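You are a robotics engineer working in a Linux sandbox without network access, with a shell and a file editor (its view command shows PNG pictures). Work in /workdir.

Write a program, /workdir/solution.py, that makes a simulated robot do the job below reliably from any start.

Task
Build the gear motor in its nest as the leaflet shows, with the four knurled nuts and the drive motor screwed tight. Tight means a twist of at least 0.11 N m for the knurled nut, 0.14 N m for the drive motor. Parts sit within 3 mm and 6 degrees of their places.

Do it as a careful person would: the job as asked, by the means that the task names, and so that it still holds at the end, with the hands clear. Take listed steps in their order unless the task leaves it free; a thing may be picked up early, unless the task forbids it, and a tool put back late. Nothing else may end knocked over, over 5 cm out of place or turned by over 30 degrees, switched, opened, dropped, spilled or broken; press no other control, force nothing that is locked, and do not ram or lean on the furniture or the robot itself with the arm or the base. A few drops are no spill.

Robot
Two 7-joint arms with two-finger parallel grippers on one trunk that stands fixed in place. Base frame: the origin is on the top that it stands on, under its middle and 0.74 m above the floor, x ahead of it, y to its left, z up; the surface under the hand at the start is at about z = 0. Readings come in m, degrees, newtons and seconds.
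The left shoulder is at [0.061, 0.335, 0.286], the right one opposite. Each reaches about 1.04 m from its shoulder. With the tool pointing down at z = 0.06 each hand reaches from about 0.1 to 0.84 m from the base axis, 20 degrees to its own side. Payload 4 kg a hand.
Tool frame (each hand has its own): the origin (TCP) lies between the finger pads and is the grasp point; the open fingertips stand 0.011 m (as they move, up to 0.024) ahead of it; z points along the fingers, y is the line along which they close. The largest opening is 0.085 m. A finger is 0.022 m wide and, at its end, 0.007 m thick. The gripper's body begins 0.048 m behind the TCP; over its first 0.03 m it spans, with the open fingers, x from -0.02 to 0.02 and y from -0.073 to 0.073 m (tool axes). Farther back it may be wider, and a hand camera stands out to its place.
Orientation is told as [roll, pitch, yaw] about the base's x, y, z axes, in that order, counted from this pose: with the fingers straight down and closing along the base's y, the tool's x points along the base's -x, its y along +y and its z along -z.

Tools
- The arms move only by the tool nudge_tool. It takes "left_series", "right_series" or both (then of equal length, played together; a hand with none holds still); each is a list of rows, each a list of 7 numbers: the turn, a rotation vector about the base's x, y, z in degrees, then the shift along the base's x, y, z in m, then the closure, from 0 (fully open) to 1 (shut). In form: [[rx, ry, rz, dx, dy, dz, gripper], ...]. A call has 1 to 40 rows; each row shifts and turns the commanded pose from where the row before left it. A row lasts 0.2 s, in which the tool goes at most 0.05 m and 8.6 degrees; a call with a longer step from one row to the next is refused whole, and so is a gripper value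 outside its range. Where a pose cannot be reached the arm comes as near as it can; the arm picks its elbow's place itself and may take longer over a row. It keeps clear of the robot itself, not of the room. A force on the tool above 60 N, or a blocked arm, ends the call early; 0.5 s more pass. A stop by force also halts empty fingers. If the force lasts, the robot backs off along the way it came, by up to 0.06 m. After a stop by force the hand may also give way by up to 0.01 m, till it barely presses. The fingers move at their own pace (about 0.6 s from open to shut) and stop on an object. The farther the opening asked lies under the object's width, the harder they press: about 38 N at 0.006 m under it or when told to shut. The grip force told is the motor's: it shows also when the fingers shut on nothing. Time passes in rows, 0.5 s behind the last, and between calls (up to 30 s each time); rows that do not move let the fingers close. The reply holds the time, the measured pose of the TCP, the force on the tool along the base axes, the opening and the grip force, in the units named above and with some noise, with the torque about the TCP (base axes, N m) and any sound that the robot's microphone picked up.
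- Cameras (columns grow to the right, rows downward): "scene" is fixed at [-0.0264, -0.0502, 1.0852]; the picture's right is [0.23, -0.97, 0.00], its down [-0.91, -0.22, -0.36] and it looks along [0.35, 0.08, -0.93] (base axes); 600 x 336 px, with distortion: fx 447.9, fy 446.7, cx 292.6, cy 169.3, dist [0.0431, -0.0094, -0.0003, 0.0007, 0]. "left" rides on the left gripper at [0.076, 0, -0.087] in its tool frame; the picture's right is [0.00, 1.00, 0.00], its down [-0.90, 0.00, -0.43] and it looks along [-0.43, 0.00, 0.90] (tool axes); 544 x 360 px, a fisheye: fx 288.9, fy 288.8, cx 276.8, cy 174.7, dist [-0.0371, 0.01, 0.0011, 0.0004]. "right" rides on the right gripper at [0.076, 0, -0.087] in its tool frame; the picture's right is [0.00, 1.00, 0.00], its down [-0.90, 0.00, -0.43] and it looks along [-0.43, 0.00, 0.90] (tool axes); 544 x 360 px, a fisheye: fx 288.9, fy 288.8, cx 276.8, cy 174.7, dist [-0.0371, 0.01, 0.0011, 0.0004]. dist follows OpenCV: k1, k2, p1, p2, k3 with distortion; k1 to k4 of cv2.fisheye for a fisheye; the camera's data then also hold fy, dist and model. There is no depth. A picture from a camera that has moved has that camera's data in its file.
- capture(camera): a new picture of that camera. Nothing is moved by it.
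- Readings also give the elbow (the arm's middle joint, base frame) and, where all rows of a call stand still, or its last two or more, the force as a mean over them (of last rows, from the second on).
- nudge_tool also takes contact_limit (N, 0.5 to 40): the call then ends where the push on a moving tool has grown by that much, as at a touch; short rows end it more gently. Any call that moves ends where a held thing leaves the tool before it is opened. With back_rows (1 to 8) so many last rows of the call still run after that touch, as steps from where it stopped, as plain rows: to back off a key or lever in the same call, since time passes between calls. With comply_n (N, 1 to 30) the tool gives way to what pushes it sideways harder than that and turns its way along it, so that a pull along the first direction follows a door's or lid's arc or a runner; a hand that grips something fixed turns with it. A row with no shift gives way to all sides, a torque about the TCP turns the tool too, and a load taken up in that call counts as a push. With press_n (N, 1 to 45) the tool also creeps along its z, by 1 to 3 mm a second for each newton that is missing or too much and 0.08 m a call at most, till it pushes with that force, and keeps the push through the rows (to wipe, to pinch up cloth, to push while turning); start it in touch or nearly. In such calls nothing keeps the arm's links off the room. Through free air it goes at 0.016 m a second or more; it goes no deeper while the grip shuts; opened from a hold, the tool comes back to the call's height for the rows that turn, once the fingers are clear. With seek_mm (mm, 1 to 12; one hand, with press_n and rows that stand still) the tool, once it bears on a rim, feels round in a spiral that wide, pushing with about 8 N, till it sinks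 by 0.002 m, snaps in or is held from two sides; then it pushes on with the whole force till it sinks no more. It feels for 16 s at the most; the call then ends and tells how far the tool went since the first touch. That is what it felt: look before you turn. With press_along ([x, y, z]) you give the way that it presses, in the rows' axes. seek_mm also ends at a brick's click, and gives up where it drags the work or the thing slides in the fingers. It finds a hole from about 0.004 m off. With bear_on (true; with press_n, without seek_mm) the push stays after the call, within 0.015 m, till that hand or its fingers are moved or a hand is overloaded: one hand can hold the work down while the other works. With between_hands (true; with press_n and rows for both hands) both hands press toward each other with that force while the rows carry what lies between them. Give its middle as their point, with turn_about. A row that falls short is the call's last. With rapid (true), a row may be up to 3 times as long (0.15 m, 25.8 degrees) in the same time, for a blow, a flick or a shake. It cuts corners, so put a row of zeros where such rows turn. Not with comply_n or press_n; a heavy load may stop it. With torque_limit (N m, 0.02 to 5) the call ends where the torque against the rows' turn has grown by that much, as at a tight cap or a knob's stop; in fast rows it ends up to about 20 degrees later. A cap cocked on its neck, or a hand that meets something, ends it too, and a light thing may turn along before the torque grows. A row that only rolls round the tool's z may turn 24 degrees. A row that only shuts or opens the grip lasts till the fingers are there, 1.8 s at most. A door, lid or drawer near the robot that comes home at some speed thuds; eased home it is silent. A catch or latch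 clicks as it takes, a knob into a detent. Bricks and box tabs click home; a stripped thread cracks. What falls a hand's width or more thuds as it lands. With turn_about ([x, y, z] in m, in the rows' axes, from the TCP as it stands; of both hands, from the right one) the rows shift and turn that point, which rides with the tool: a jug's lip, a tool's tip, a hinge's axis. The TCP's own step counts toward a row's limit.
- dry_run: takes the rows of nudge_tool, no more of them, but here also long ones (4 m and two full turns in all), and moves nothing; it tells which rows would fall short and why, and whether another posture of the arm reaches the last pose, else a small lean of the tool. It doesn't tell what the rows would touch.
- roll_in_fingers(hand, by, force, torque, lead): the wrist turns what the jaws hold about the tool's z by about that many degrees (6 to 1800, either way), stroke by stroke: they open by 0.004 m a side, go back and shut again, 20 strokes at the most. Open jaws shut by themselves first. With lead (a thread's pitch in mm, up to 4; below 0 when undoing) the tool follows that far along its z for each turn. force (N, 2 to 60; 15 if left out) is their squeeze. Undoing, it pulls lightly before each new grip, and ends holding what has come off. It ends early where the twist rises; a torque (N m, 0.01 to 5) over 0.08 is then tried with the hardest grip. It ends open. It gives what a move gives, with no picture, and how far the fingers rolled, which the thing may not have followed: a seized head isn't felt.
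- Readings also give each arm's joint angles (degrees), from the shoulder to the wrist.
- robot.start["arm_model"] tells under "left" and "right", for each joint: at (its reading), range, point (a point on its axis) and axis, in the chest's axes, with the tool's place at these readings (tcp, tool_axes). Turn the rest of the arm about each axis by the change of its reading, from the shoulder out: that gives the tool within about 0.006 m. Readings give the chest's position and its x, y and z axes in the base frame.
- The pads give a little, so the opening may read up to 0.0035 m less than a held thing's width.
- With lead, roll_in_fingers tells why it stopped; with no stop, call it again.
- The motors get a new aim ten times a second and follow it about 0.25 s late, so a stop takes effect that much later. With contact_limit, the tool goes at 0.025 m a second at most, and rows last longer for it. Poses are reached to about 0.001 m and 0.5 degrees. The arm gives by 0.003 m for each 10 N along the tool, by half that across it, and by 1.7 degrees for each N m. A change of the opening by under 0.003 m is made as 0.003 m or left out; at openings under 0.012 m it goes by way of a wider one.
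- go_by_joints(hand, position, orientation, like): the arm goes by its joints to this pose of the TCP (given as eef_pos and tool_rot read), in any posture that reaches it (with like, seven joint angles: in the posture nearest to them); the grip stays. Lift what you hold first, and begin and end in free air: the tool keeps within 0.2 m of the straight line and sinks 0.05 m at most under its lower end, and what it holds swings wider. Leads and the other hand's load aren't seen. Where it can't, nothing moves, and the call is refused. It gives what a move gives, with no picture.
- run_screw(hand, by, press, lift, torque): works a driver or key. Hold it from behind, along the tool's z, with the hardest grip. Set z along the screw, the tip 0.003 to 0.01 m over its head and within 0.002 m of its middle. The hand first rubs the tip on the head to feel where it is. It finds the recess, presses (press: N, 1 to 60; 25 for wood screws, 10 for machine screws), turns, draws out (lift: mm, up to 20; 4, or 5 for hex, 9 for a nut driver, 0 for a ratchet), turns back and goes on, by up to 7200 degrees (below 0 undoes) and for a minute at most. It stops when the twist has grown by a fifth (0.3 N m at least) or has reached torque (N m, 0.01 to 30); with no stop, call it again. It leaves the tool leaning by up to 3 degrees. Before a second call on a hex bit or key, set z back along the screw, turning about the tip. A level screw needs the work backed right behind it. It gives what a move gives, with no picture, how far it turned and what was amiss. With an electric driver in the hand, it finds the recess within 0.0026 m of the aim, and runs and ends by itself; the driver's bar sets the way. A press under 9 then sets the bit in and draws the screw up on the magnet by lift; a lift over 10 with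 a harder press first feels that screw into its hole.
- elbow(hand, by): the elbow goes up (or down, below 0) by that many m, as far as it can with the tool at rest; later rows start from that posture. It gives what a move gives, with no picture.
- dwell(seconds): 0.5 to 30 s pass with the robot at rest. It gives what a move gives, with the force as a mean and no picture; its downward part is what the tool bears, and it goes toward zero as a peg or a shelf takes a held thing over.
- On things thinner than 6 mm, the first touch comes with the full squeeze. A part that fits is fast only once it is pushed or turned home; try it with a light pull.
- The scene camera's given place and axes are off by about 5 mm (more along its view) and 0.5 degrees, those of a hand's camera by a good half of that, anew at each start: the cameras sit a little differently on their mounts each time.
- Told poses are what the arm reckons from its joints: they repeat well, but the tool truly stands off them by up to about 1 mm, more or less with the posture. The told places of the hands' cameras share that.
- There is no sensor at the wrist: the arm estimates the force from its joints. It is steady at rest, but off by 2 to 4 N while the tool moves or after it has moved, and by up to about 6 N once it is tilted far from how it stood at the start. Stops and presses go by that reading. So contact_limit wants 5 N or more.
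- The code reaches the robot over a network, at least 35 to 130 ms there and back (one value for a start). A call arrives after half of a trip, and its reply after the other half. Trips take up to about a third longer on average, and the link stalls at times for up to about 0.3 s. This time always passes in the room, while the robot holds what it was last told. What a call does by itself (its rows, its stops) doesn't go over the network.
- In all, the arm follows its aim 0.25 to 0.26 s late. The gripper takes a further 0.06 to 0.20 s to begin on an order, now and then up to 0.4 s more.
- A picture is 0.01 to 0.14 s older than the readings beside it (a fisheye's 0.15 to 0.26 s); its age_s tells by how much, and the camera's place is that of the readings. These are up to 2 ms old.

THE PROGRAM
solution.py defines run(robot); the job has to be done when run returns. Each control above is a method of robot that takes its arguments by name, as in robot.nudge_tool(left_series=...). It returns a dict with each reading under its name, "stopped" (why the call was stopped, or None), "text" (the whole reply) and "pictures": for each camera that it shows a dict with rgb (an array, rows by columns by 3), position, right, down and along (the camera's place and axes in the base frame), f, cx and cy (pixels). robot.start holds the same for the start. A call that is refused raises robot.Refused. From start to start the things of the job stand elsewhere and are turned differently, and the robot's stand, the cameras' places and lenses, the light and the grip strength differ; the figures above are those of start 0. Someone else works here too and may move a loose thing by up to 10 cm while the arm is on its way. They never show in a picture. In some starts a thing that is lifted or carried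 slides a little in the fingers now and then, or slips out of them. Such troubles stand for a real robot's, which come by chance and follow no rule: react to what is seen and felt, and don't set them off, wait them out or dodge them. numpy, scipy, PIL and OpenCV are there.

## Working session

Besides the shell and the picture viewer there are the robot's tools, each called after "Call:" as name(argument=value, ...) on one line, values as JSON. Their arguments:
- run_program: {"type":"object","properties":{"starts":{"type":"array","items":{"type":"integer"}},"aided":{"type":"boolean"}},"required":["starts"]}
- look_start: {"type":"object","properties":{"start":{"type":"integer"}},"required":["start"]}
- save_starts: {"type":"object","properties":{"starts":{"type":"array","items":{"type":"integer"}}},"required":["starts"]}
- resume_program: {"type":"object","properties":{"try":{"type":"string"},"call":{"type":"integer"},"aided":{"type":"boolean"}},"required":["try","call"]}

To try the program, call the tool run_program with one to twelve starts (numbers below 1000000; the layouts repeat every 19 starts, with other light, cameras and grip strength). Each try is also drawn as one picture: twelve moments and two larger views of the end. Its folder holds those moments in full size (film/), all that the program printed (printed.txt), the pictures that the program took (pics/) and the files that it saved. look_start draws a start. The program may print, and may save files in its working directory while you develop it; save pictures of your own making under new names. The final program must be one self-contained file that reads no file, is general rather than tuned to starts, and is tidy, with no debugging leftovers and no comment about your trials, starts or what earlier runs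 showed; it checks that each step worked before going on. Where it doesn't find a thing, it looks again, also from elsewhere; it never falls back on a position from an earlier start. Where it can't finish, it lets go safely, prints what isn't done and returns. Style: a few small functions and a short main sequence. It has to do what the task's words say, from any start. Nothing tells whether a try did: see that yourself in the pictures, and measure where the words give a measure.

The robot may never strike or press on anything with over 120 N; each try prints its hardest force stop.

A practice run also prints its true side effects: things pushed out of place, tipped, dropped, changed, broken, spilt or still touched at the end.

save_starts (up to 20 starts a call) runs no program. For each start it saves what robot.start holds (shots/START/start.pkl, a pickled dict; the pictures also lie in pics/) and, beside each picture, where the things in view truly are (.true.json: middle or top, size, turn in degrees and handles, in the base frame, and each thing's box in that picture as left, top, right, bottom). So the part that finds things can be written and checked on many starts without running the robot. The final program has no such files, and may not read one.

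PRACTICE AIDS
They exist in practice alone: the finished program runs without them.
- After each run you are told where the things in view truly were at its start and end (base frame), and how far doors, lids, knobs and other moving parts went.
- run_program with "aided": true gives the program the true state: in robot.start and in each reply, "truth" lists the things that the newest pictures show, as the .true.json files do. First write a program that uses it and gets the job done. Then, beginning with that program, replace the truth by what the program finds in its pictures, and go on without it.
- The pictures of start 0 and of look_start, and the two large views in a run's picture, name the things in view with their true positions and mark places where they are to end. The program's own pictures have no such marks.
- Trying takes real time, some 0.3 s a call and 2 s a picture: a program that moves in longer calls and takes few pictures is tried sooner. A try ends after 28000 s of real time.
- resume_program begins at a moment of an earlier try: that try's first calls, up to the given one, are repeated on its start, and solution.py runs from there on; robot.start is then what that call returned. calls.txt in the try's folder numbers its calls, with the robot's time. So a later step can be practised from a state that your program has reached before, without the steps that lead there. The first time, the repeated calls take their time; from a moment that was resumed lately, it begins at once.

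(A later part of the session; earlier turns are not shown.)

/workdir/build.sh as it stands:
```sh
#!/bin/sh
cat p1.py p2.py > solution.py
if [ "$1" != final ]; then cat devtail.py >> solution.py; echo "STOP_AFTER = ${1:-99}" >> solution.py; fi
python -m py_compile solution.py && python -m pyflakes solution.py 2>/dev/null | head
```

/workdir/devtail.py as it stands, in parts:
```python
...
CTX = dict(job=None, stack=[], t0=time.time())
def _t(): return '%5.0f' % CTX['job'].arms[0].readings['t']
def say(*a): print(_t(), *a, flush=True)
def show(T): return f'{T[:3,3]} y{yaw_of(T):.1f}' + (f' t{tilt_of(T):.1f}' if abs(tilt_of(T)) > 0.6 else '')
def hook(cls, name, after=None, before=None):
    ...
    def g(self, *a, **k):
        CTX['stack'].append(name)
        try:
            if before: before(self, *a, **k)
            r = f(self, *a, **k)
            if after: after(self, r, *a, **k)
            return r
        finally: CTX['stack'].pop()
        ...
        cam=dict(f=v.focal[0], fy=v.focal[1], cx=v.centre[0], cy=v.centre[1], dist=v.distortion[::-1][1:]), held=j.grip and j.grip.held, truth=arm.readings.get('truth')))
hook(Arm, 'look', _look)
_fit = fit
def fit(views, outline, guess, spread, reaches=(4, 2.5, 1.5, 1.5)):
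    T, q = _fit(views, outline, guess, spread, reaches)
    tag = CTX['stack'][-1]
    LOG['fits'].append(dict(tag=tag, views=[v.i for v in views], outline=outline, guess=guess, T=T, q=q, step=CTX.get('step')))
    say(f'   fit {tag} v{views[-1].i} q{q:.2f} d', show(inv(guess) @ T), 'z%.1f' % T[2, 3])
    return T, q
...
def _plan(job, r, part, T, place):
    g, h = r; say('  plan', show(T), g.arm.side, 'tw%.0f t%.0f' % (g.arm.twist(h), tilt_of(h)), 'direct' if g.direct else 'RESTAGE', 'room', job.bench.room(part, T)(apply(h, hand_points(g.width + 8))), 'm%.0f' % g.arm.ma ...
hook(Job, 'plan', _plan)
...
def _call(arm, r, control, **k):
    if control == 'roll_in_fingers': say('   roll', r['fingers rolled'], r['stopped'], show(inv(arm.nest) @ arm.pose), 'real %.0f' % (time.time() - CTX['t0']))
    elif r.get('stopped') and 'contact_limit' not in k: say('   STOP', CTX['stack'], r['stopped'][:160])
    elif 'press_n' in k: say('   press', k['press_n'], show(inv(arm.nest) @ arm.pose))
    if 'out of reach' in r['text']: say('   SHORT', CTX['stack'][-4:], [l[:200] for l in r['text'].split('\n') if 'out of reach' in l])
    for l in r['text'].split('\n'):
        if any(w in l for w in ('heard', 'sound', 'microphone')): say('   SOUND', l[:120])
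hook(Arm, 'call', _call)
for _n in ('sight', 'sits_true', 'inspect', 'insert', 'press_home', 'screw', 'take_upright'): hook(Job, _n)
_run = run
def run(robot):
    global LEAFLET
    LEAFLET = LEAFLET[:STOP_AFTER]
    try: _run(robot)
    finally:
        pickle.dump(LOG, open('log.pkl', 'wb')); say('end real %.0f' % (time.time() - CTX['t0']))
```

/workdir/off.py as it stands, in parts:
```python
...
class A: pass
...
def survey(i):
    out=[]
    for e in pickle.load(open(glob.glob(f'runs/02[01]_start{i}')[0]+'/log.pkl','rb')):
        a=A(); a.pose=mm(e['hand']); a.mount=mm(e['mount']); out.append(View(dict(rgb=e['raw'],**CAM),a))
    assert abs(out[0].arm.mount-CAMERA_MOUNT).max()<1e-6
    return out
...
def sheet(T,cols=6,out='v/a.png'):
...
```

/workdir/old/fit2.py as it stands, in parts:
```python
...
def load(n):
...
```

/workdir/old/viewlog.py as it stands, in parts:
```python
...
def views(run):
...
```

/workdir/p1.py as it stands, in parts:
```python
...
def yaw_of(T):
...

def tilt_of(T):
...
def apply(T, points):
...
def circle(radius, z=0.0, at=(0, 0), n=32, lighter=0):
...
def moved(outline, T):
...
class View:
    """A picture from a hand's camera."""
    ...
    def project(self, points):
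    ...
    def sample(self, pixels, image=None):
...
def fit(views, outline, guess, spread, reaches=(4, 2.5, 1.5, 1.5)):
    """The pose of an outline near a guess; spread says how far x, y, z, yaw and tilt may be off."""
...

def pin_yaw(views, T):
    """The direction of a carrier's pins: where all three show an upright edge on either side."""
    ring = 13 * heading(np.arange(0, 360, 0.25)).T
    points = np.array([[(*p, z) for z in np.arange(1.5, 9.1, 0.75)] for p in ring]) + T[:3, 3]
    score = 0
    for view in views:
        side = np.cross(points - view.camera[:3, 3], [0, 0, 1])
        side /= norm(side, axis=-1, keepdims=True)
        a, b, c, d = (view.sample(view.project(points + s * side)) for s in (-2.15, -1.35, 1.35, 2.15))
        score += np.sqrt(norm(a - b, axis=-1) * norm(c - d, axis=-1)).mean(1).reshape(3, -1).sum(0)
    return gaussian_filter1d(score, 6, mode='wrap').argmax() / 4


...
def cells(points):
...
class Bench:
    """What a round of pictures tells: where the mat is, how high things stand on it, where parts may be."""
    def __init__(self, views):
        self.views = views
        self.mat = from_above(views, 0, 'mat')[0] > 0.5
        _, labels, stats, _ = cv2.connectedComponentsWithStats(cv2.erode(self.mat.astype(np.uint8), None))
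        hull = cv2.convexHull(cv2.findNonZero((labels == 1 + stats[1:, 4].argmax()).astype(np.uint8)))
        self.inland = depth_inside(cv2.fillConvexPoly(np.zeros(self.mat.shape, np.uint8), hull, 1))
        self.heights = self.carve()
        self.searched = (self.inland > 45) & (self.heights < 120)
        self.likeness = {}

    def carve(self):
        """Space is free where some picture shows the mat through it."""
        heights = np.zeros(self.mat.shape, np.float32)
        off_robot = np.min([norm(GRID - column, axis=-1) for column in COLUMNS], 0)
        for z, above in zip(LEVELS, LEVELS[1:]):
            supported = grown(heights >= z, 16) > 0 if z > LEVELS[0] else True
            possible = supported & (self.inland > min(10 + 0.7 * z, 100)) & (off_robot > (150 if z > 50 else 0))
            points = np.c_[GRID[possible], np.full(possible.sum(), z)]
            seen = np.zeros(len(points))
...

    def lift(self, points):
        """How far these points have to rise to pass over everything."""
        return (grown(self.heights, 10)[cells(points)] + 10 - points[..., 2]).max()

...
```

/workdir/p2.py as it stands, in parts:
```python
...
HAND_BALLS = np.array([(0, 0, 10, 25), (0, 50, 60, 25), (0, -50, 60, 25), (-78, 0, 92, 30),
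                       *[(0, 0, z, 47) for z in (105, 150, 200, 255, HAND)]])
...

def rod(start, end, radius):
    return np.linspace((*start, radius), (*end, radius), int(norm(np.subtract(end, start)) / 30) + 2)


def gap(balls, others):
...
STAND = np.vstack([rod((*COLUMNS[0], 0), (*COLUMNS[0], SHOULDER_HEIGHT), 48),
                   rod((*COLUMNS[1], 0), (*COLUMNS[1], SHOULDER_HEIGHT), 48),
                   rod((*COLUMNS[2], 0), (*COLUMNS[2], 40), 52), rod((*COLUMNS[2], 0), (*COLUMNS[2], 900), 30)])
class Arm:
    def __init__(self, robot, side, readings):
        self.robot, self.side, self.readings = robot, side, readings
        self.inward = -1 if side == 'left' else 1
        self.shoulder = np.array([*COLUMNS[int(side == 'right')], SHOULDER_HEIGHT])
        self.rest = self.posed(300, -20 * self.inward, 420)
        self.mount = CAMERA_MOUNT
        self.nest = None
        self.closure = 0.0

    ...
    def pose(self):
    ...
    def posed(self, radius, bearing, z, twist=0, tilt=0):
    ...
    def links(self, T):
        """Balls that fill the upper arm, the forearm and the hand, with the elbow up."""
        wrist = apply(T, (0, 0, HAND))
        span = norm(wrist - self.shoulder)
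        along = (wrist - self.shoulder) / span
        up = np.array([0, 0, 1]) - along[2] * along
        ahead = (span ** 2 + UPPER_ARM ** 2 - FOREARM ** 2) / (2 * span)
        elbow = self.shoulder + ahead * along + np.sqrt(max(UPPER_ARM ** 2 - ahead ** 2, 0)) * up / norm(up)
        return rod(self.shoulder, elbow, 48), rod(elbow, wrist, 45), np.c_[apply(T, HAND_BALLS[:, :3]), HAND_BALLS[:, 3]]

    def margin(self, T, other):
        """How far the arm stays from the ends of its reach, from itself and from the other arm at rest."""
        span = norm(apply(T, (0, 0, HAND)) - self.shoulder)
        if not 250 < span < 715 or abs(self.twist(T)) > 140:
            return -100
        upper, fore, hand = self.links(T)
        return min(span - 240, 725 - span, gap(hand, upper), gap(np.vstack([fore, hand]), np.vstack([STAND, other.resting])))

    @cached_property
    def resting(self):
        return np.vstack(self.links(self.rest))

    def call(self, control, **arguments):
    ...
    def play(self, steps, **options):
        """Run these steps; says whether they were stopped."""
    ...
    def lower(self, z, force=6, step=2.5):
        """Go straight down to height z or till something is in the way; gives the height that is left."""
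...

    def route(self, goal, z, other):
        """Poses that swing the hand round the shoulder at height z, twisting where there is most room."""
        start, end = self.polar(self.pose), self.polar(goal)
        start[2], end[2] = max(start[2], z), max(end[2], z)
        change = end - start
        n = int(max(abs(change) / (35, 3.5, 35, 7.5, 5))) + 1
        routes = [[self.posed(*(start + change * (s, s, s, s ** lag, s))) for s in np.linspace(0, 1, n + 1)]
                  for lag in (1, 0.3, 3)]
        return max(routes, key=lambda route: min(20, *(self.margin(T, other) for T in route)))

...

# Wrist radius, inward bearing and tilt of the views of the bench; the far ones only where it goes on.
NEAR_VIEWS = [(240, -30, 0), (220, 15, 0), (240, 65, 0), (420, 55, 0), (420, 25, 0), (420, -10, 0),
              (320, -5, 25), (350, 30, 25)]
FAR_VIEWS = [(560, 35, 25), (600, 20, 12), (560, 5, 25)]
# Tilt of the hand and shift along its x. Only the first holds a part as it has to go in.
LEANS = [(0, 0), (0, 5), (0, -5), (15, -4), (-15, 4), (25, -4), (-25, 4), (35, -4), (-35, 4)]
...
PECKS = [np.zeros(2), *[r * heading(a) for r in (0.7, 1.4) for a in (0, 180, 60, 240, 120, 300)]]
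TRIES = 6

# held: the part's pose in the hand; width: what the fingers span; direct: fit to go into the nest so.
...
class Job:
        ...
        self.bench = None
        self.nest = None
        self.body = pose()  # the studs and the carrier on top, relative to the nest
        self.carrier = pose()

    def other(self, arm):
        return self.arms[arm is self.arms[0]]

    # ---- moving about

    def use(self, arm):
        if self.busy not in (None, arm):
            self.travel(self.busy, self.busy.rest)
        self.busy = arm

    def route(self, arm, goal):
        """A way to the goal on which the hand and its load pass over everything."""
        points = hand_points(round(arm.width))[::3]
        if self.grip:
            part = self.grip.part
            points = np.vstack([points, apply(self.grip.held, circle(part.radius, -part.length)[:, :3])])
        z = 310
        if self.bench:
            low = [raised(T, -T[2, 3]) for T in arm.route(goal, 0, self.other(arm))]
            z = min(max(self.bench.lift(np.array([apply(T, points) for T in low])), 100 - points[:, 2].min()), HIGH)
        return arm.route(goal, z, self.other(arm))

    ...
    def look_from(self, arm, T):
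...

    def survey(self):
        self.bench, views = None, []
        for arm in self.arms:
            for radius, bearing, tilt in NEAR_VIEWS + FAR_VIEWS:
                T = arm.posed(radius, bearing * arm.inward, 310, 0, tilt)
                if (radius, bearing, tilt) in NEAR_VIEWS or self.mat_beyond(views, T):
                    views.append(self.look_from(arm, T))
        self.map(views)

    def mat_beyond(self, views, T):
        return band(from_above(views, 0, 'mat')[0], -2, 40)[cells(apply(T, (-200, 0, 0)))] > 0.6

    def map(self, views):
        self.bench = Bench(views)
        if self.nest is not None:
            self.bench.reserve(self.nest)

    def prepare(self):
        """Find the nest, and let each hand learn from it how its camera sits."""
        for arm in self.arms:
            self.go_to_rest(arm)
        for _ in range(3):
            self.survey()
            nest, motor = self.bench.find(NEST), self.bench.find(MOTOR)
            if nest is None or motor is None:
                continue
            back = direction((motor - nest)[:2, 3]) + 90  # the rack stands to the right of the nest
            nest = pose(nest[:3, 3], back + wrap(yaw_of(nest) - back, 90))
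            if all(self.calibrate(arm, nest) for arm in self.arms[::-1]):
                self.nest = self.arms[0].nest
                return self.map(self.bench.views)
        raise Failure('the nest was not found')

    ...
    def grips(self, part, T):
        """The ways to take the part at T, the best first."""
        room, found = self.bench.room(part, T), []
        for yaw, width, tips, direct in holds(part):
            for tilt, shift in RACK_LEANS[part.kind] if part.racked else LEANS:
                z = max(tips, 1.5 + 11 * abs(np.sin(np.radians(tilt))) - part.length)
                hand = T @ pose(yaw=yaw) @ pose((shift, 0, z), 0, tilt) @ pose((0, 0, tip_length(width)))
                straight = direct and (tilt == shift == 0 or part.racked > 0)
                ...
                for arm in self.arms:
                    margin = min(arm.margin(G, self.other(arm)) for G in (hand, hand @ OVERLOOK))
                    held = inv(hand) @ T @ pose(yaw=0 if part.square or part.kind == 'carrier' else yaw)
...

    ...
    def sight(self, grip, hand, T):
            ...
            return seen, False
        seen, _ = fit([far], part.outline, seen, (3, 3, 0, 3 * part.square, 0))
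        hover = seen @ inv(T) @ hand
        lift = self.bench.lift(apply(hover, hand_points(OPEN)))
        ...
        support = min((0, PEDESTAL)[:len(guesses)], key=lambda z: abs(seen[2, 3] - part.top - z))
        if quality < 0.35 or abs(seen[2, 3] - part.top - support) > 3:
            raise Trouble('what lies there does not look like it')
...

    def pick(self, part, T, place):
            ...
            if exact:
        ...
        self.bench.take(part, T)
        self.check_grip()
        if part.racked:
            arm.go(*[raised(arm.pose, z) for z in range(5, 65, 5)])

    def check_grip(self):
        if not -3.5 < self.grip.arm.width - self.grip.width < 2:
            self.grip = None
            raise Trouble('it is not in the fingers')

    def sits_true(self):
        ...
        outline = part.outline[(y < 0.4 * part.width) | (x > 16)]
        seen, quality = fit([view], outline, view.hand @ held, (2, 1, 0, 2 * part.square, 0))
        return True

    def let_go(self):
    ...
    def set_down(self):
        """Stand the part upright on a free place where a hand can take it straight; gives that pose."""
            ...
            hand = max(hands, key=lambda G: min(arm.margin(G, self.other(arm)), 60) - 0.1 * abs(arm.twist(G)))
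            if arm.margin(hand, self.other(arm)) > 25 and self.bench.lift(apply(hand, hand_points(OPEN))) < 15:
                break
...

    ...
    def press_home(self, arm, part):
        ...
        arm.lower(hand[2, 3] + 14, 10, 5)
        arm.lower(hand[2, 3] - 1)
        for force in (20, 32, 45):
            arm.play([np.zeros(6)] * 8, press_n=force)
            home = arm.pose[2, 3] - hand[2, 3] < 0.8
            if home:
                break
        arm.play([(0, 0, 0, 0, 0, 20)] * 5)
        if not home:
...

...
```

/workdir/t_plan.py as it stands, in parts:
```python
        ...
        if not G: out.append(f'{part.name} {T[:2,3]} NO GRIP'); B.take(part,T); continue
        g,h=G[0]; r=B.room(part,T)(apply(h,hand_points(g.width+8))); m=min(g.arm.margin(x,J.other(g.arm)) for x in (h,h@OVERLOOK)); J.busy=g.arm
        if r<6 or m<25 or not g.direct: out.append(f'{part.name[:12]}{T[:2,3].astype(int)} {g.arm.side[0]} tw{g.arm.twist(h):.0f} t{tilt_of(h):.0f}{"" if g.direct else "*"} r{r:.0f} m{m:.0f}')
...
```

View /workdir/v/a.png

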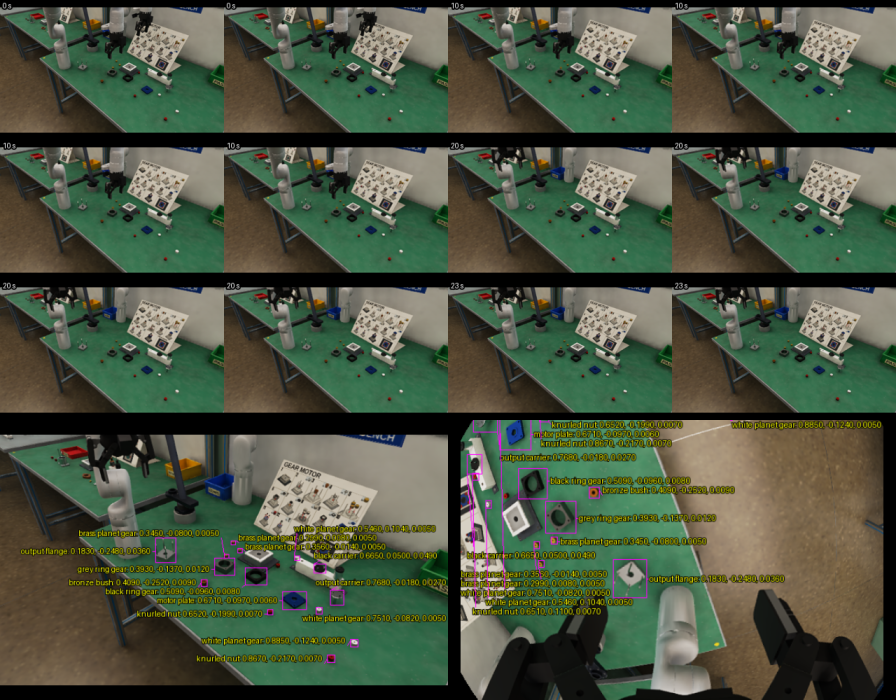

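```bash
cd /workdir; ls runs/022_start8/film; cat runs/022_start8/calls.txt; python - <<'E'
import pickle,cv2,glob,numpy as np
s=pickle.load(open('/workdir/shots/8/start.pkl','rb'))
print({k:s[k] for k in s if k.startswith(('left_','right_')) and ('pos' in k or 'joint' in k or 'elbow' in k or 'rot' in k)})
F=sorted(glob.glob('/workdir/runs/022_start8/film/*')); ims=[cv2.imread(f) for f in F]; print([i.shape for i in ims])
G=sorted(glob.glob('/workdir/runs/020_start8/film/*'))
P=[ims[0],ims[3],ims[11],cv2.imread(G[1])]
P=[cv2.resize(p,(600,336)) for p in P]
cv2.imwrite('/workdir/v/a.png',np.vstack([np.hstack(P[:2]),np.hstack(P[2:])]))
E
```

```text
00_0s.png
01_0s.png
02_10s.png
03_10s.png
04_10s.png
05_10s.png
06_20s.png
07_20s.png
08_20s.png
09_20s.png
10_23s.png
11_23s.png
1 2.5 s nudge_tool
2 9.5 s go_by_joints
3 12.1 s nudge_tool
4 20.0 s go_by_joints
5 21.6 s nudge_tool
6 23.1 s go_by_joints
{'left_eef_pos': [0.4482, 0.1021, 0.2713], 'left_tool_rot': [0.0, 0.0, 0.0], 'left_joint angles': [9.2, 24.3, -31.4, 86.2, 13.0, 73.1, 137.9], 'left_elbow': [0.229, 0.3089, 0.671], 'right_eef_pos': [0.4972, -0.2187, 0.2493], 'right_tool_rot': [0.1, 0.0, 0.1], 'right_joint angles': [-21.6, 33.9, -58.9, 88.2, 29.6, 74.8, 139.2], 'right_elbow': [0.2708, -0.422, 0.6379]}
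[(400, 640, 3), (400, 640, 3), (400, 640, 3), (400, 640, 3), (400, 640, 3), (400, 640, 3), (400, 640, 3), (400, 640, 3), (400, 640, 3), (400, 640, 3), (400, 640, 3), (400, 640, 3)]
```

View /workdir/v/a.png

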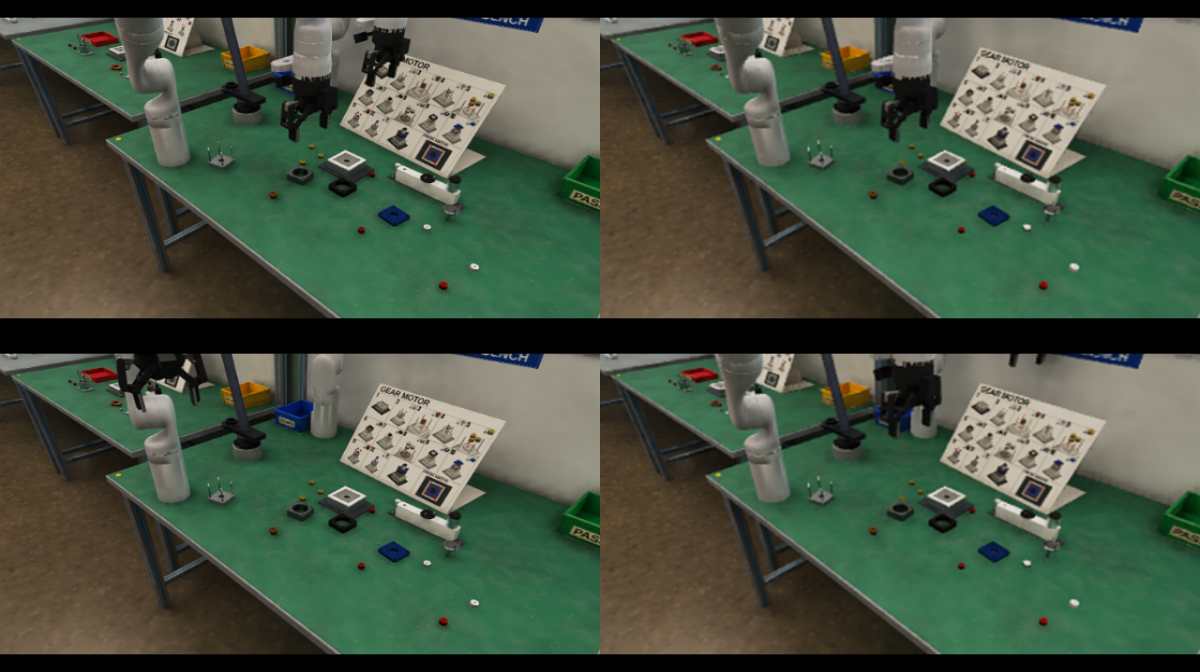

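```bash
cd /workdir; python - <<'E'
from off import *
V=survey(8)
for v in V[:9]: print(v.hand[:3,3],yaw_of(v.hand),tilt_of(v.hand))
sheet([np.clip(V[i].rgb[...,::-1],0,255).astype(np.uint8) for i in (0,5,6)],3)
for i in (1,3,12,16):
    print(i,survey(i)[0].hand[:3,3])
E
head -12 runs/020_start8/calls.txt; head -12 runs/020_start7/calls.txt | tr '\n' ';'
```

```text
[354.6 373.  340.4] -174.77418265069846 2.3162762661835763
[271.7 273.5 309.6] 165.3 -0.0
[161.9 112.5 310.1] 114.80000000000001 -0.10000000000000002
[300.7 -14.3 310. ] 124.89947640308523 -0.30000045691835836
[440.  153.2 310. ] 154.89930186688147 0.20000121846596744
[478.  380.  311.4] -172.69371592456596 0.3000658081874428
[501.9 380.2 311.8] -171.97220671791274 25.50054255879948
[478.7 101.3 306.1] 149.2110903221828 23.90934430115626
[ 256.7 -468.2  310.4] 144.9 -0.0
1 [256.3 467.6 310.1]
3 [256.4 467.3 309.4]
12 [256.4 467.  309.6]
16 [256.6 467.2 310.5]
1 0.9 s nudge_tool
2 2.2 s nudge_tool
3 7.9 s go_by_joints
4 15.8 s go_by_joints
5 15.9 s capture
6 17.7 s nudge_tool
7 18.8 s dwell
8 18.8 s capture
9 21.2 s nudge_tool
10 22.2 s dwell
11 22.3 s capture
12 26.2 s nudge_tool
1 1.3 s nudge_tool;2 2.2 s nudge_tool;3 10.4 s go_by_joints;4 18.2 s go_by_joints;5 18.2 s capture;6 19.8 s nudge_tool;7 20.9 s dwell;8 20.9 s capture;9 24.9 s nudge_tool;10 26.0 s dwell;11 26.0 s capture;12 30.0 s nudge_tool;
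```

View /workdir/v/a.png

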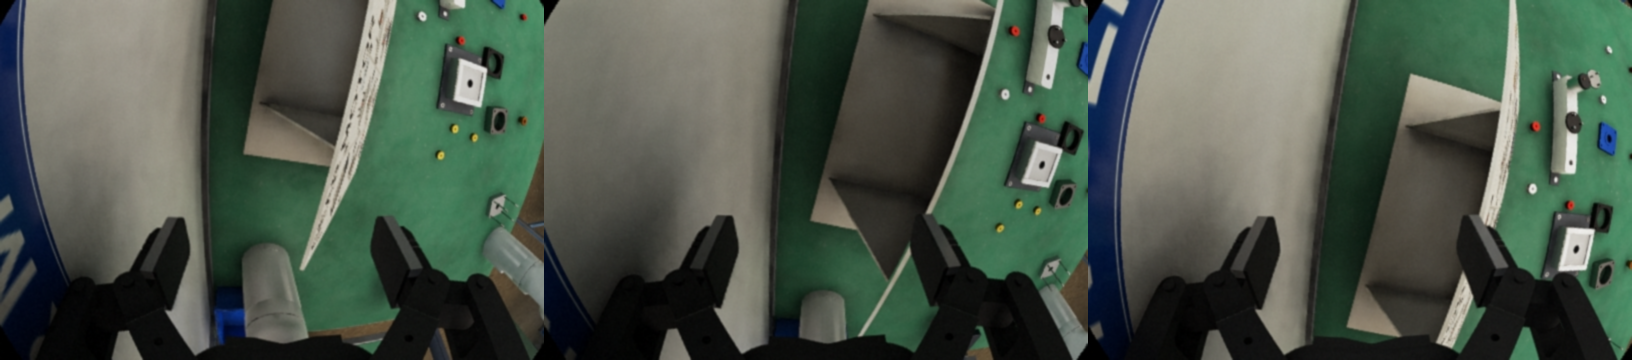

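```bash
cd /workdir; cat > vl.py <<'E'
from off import *
class Run:
    def __init__(s,name):
        s.dir=glob.glob(f'runs/{name}')[0]; s.L=pickle.load(open(s.dir+'/log.pkl','rb'))
        s.files=[f for f in sorted(glob.glob(s.dir+'/pics/*.png'),key=lambda f:int(f.split('/')[-1].split('_')[0])) if not f.split('/')[-1].startswith('000_')]
        s.fits=s.L['fits']; s.meta=s.L['views']
        if len(s.files)!=len(s.meta): print('count mismatch',len(s.files),len(s.meta))
    def view(s,i):
        e=s.meta[i]; a=A(); a.pose=e['hand']; a.side=e['side']; a.mount=e['mount']
        if e['tag'] in('survey','calibrate') and s.L['maps']: a.mount=s.L['maps'][-1]['mounts'][e['side']=='right']
        raw=cv2.imread(s.files[i])[...,::-1].copy(); v=View(dict(rgb=raw,**e['cam']),a); v.raw=raw; v.e=e; v.i=i; return v
def tile(v,outline=None,T=None,S=260,centre=None,half=None,label='',dots=True):
    uv=[]; m=np.array([274,185]); s=100
    if outline is not None:
        uv=v.project(moved(outline,T)[:,:3]); m=uv.mean(0); s=max(np.ptp(uv,axis=0))*0.5+16
    if centre is not None: m=v.project(np.array(centre))
    if half: s=half
    k=S/2/s; M=np.array([[k,0,S/2-k*m[0]],[0,k,S/2-k*m[1]]])
    im=cv2.warpAffine(v.raw[:,:,::-1],M,(S,S),flags=cv2.INTER_CUBIC); im=(255*(im/255.)**0.75).astype(np.uint8)
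    if dots:
        for u in uv: cv2.circle(im,tuple(int(round(c*8)) for c in M@[*u,1]),6,(255,0,255),-1,cv2.LINE_AA,3)
    cv2.putText(im,label,(2,12),0,0.42,(0,255,255),1)
    return im
def fit_tiles(r,f,S=260,last=False): return [tile(r.view(i),f['outline'],f['T'],S,label=f"{r.dir[10:]} v{i} {f['tag']} q{f['q']:.2f}") for i in (f['views'][-1:] if last else f['views'])]
E
python - <<'E'
from vl import *
a,b=Run('022_start1'),Run('022_start10'); T=[]
for r in (a,b):
    F=[f for f in r.fits if f['step']=='output carrier' and len(f['views'])==2]; T+=fit_tiles(r,F[0 if r is a else 1])
T+=fit_tiles(a,[f for f in a.fits if f['step']=='output carrier' and f['tag']=='inspect'][0])[:1]
T+=fit_tiles(a,[f for f in a.fits if f['step']=='output carrier' and f['tag']=='sits_true'][0])
for r in (a,b):
    F=[f for f in r.fits if f['step']=='bronze bush']; T+=fit_tiles(r,F[1],last=True)+fit_tiles(r,F[3])
T+=fit_tiles(b,[f for f in b.fits if f['step']=='output flange' and f['tag']=='sits_true'][0])
T+=[tile(b.view(42),centre=[330,0,55],half=70)]
sheet(T,6)
E
```

```text
(no output)
```

View /workdir/v/a.png

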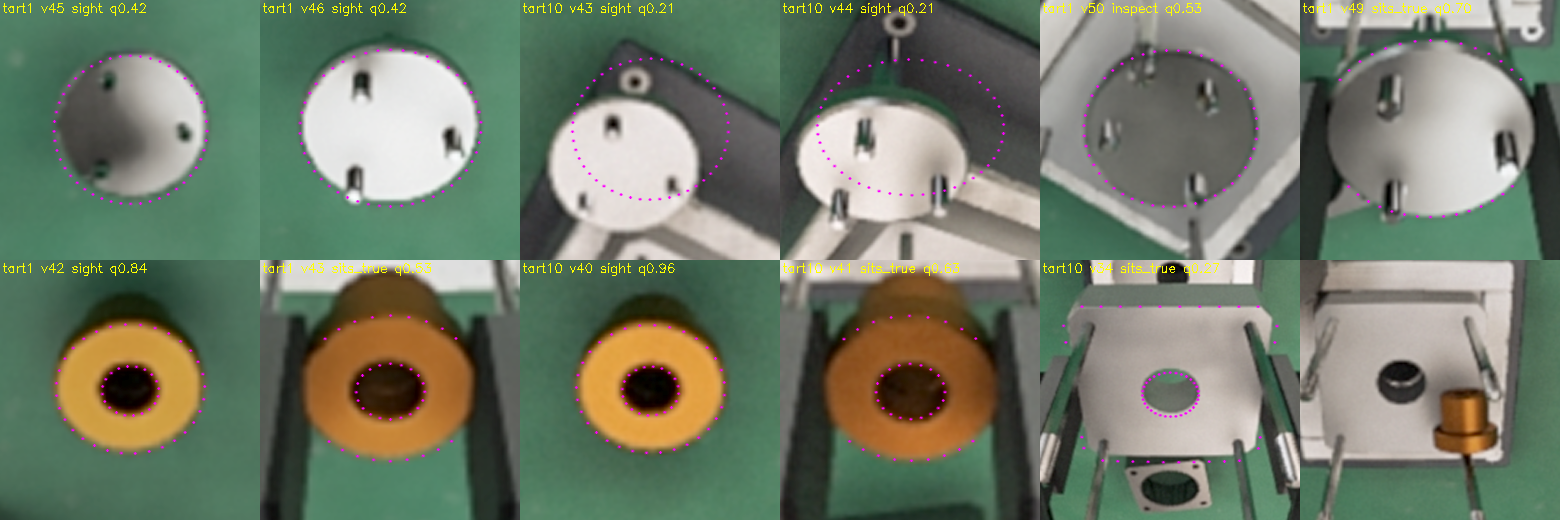

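```bash
cd /workdir; python - <<'E'
s=open('p1.py').read()
s=s.replace('''def pin_yaw(views, T):''','''def sharpest(view, outline, poses):
    """The one of these poses at which the picture has most contrast across the outline."""
    poses = np.array(poses)
    inner, outer = (view.sample(view.project((outline[:, :3] + s * outline[:, 3:6]) @ poses[:, :3, :3].transpose(0, 2, 1)
                                             + poses[:, None, :3, 3])) for s in (-0.6, 0.6))
    contrast = norm(outer - inner, axis=-1) * ((outer - inner).sum(-1) * outline[:, 6] >= 0)
    return poses[np.sqrt(np.minimum(contrast, 50)).mean(1).argmax()]


def pin_yaw(views, T):''')
s=s.replace('''        self.heights = self.carve()
        self.searched = (self.inland > 45) & (self.heights < 120)
        self.likeness = {}

    def carve(self):
        """Space is free where some picture shows the mat through it."""
''','''        self.likeness = {}

    @cached_property
    def searched(self):
        return (self.inland > 45) & (self.heights < 120)

    @cached_property
    def heights(self):
        """Space is free where some picture shows the mat through it."""
''')
s=s.replace('''    def lift(self, points):''','''    def edge_room(self, balls):
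        """How far these balls stay inside the mat's edges, beyond which there may be a wall."""
        return (self.inland[cells(balls)] - balls[:, 3]).min()

    def lift(self, points):''')
open('p1.py','w').write(s)

s=open('p2.py').read()
s=s.replace("self.rest = self.posed(300, -20 * self.inward, 420)","self.rest = self.posed(300, 5 * self.inward, 420)")
s=s.replace('''rod(elbow, wrist, 45), np.c_[apply(T, HAND_BALLS[:, :3]), HAND_BALLS[:, 3]]''','''rod(elbow, wrist, 45), hand_balls(T)''')
s=s.replace('''def rod(start''','''def hand_balls(T):
    return np.c_[apply(T, HAND_BALLS[:, :3]), HAND_BALLS[:, 3]]


def rod(start''')
s=s.replace('''    def margin(self, T, other):
        """How far the arm stays from the ends of its reach, from itself and from the other arm at rest."""''','''    def margin(self, T, obstacles):
        """How far the arm stays from the ends of its reach, from itself and from these balls."""''')
s=s.replace('''gap(np.vstack([fore, hand]), np.vstack([STAND, other.resting])))

    @cached_property
    def resting(self):
        return np.vstack(self.links(self.rest))
''','''gap(np.vstack([fore, hand]), obstacles))
''')
s=s.replace("def route(self, goal, z, other):","def route(self, goal, z, margin):")
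s=s.replace("min(20, *(self.margin(T, other) for T in route))","min(20, *(margin(self, T) for T in route))")
s=s.replace('''# Wrist radius, inward bearing and tilt of the views of the bench; the far ones only where it goes on.
NEAR_VIEWS = [(240, -30, 0), (220, 15, 0), (240, 65, 0), (420, 55, 0), (420, 25, 0), (420, -10, 0),
              (320, -5, 25), (350, 30, 25)]
FAR_VIEWS = [(560, 35, 25), (600, 20, 12), (560, 5, 25)]
''','''# Wrist radius, inward bearing and tilt of the views of the bench. After the first two, a view is only
# taken where the earlier ones show the mat under the hand.
SURVEY = [(200, 15, 25), (220, 15, 0), (240, -30, 0), (420, -10, 0), (320, -5, 25), (420, 25, 0), (350, 30, 25),
          (420, 55, 0), (240, 65, 0)]
FAR_SURVEY = [(560, 35, 25), (600, 20, 12), (560, 8, 25)]
''')
s=s.replace('''    def other(self, arm):
        return self.arms[arm is self.arms[0]]

    # ---- moving about
''','''    # ---- moving about

    def margin(self, arm, T):
        other = self.arms[arm is self.arms[0]]
        margin = arm.margin(T, np.vstack([STAND, *other.links(other.rest)]))
        return min(margin, self.bench.edge_room(hand_balls(T))) if self.bench else margin
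''')
s=s.replace("arm.route(goal, 0, self.other(arm))","arm.route(goal, 0, self.margin)").replace("arm.route(goal, z, self.other(arm))","arm.route(goal, z, self.margin)")
s=s.replace("arm.margin(G, self.other(arm))","self.margin(arm, G)").replace("arm.margin(hand, self.other(arm))","self.margin(arm, hand)")
a=s.index("    def survey(self):"); b=s.index("    def map(self, views):")
s=s[:a]+'''    def survey(self):
        self.bench, views = None, []
        for arm in self.arms:
            for i, (radius, bearing, tilt) in enumerate(SURVEY + FAR_SURVEY):
                T = arm.posed(radius, bearing * arm.inward, 310, 0, tilt)
                if i < 2 or Bench(views).edge_room(hand_balls(T)) > (25 if i < len(SURVEY) else 100):
                    views.append(self.look_from(arm, T))
            rests = [arm.posed(300, bearing * arm.inward, 420) for bearing in (-25, -15, -5)]
            arm.rest = next((T for T in rests if Bench(views).edge_room(hand_balls(T)) > 25), arm.rest)
        self.map(views)

'''+s[b:]
s=s.replace('''        seen, _ = fit([far], part.outline, seen, (3, 3, 0, 3 * part.square, 0))
''','''        seen = sharpest(far, part.outline, [pose((x, y, 0)) @ seen for x in SHIFTS for y in SHIFTS
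                                            if np.hypot(x, y) < 0.4 * part.width])
        seen, _ = fit([far], part.outline, seen, (3, 3, 0, 3 * part.square, 0))
''')
s=s.replace("TRIES = 6\n","SHIFTS = np.arange(-15, 16)\nTRIES = 6\n")
s=s.replace("if quality < 0.35 or","if quality < 0.3 or")
s=s.replace('''        seen, quality = fit([view], outline, view.hand @ held, (2, 1, 0, 2 * part.square, 0))
        return True
''','''        expected = view.hand @ held
        guess = sharpest(view, outline, [view.hand @ pose((x, 0, z), 0, tilt) @ held
                                         for x in np.arange(-4, 4.1, 0.5) for z in np.arange(-8, 2.1, 1) for tilt in range(-8, 9, 4)])
        fit([view], outline, expected, (2, 1, 0, 2 * part.square, 0))
        fit([view], outline, guess, (2, 2, 2, 2 * part.square, 2, 2))
        return True
''')
s=s.replace('''    def check_grip(self):
        if not -3.5 < self.grip.arm.width - self.grip.width < 2:
            self.grip = None
''','''    def holding(self):
        if self.grip and not -3.5 < self.grip.arm.width - self.grip.width < 2:
            self.grip = None
        return self.grip is not None

    def check_grip(self):
        if not self.holding():
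''')
s=s.replace('''        if self.grip:
            self.set_down()''','''        if self.holding():
            self.set_down()''')
s=s.replace('''            self.check_grip()
            if left < (3 if part.kind == 'bush' else 1.3):
                return True
''','''            if part.kind == 'bush' and left > 1.3:
                arm.play([np.zeros(6)] * 3, press_n=14, seek_mm=1.5)
                left = arm.pose[2, 3] - hand[2, 3] - part.proud
            self.check_grip()
            if left < 1.3:
                return True
''')
s=s.replace('''        arm.lower(hand[2, 3] - 1)
        for force in (20, 32, 45):
            arm.play([np.zeros(6)] * 8, press_n=force)
            home = arm.pose[2, 3] - hand[2, 3] < 0.8
            if home:
                break
''','''        proud = arm.lower(hand[2, 3] - 1) - 1
        for force in (20, 32, 45):
            if 0.8 < proud < part.proud + 2:
                arm.play([np.zeros(6)] * 8, press_n=force)
                proud = arm.pose[2, 3] - hand[2, 3]
        home = abs(proud) < 0.9
''')
open('p2.py','w').write(s)

s=open('devtail.py').read()
s=s.replace("def say(*a): print(_t(), *a, flush=True)","""_out = open('log.txt', 'w'); _print = print
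def print(*a): _print(*a, file=_out, flush=True); CTX['last'] = a
def say(*a): _print(_t(), *a, file=_out, flush=True)""")
s=s.replace("g.arm.margin(h, job.other(g.arm))","job.margin(g.arm, h)")
s=s.replace("say('end real %.0f' % (time.time() - CTX['t0']))","say('end real %.0f' % (time.time() - CTX['t0'])); _print(*[str(x)[:90] for x in CTX.get('last', ())])")
s=s.replace("""    elif 'press_n' in k: say('   press', k['press_n'], show(inv(arm.nest) @ arm.pose))""","""    elif 'press_n' in k: say('   press', k['press_n'], k.get('seek_mm'), show(inv(arm.nest) @ arm.pose), np.array(r[arm.side + '_ft_force']), [l[:200] for l in r['text'].split('\\n') if 'first touch' in l])""")
s=s.replace("""hook(Arm, 'look', _look)""","""hook(Arm, 'look', _look)
def _true(job, r):
    g = job.grip; c = (g.arm.pose @ g.held)[:3, 3]
    for t in g.arm.readings.get('truth') or []:
        if t['name'] == g.part.name and norm(np.array(t['centre'][:2]) * 1000 - c[:2]) < 25:
            say('   TRUE held', (inv(g.arm.pose) @ [*(np.array(t['centre']) * 1000), 1])[:3] - g.held[:3, 3], 'top %.1f' % (t['foot_top_z'][1] * 1000 - c[2] - g.part.tall), 'tilt', t['tilt'])
hook(Job, 'sits_true', _true)""")
s=s.replace("""    _l = 0""","")
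s=s.replace("'sight', 'sits_true', 'inspect'","'sight', 'inspect'")
s=s.replace("""    say(f'   fit {tag} v{views[-1].i} q{q:.2f} d', show(inv(guess) @ T), 'z%.1f' % T[2, 3])""","""    if tag == 'sits_true': say(f'   held v{views[-1].i} q{q:.2f}', (inv(views[0].hand) @ T)[:3, 3] - CTX['job'].grip.held[:3, 3], 'lean', np.degrees((inv(views[0].hand) @ T)[:2, 2]))
    else: say(f'   fit {tag} v{views[-1].i} q{q:.2f} d', show(inv(guess) @ T), 'z%.1f' % T[2, 3])""")
s=s.replace("""    r = f(self, *a, **k)""","""    r = f(self, *a, **k)""")
open('devtail.py','w').write(s)
E
sed -i 's/g.arm.margin(x,J.other(g.arm))/J.margin(g.arm,x)/' t_plan.py; ./build.sh; python t_plan.py "[1,8]"; grep -n "other(" solution.py
```

```text
1 yaw -0 12s output flang[128 228] l tw-12 t-35* r8 m59 | brass planet[106 428] l tw-18 t-35* r4 m30 | brass planet[176 296] r tw-118 t-15* r10 m49 | black carrie[400 -16] l tw-44 t-0 r2 m190 | white planet[274 150] l tw-109 t-0* r6 m43 | motor plate[  28 -152] l tw92 t-15* r6 m18 | knurled nut[256 226] r tw58 t-15* r10 m51
8 yaw 90 11s output flang[ 186 -248] l tw93 t-0 r10 m19 | output carri[768 -20] r tw43 t25* r6 m55 | white planet[752 -84] r tw12 t15* r8 m70 | white planet[ 882 -128] r tw2 t35* r6 m66 | motor plate[672 -98] r tw-29 t-0 r-0 m69 | knurled nut[ 868 -220] r tw9 t25* r10 m45 | knurled nut[528   8] r tw-36 t-0 r4 m145 | knurled nut[650 108] r tw-134 t-25* r-1 m85 | drive motor[730  50] l tw-41 t12 r-1 m45
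```

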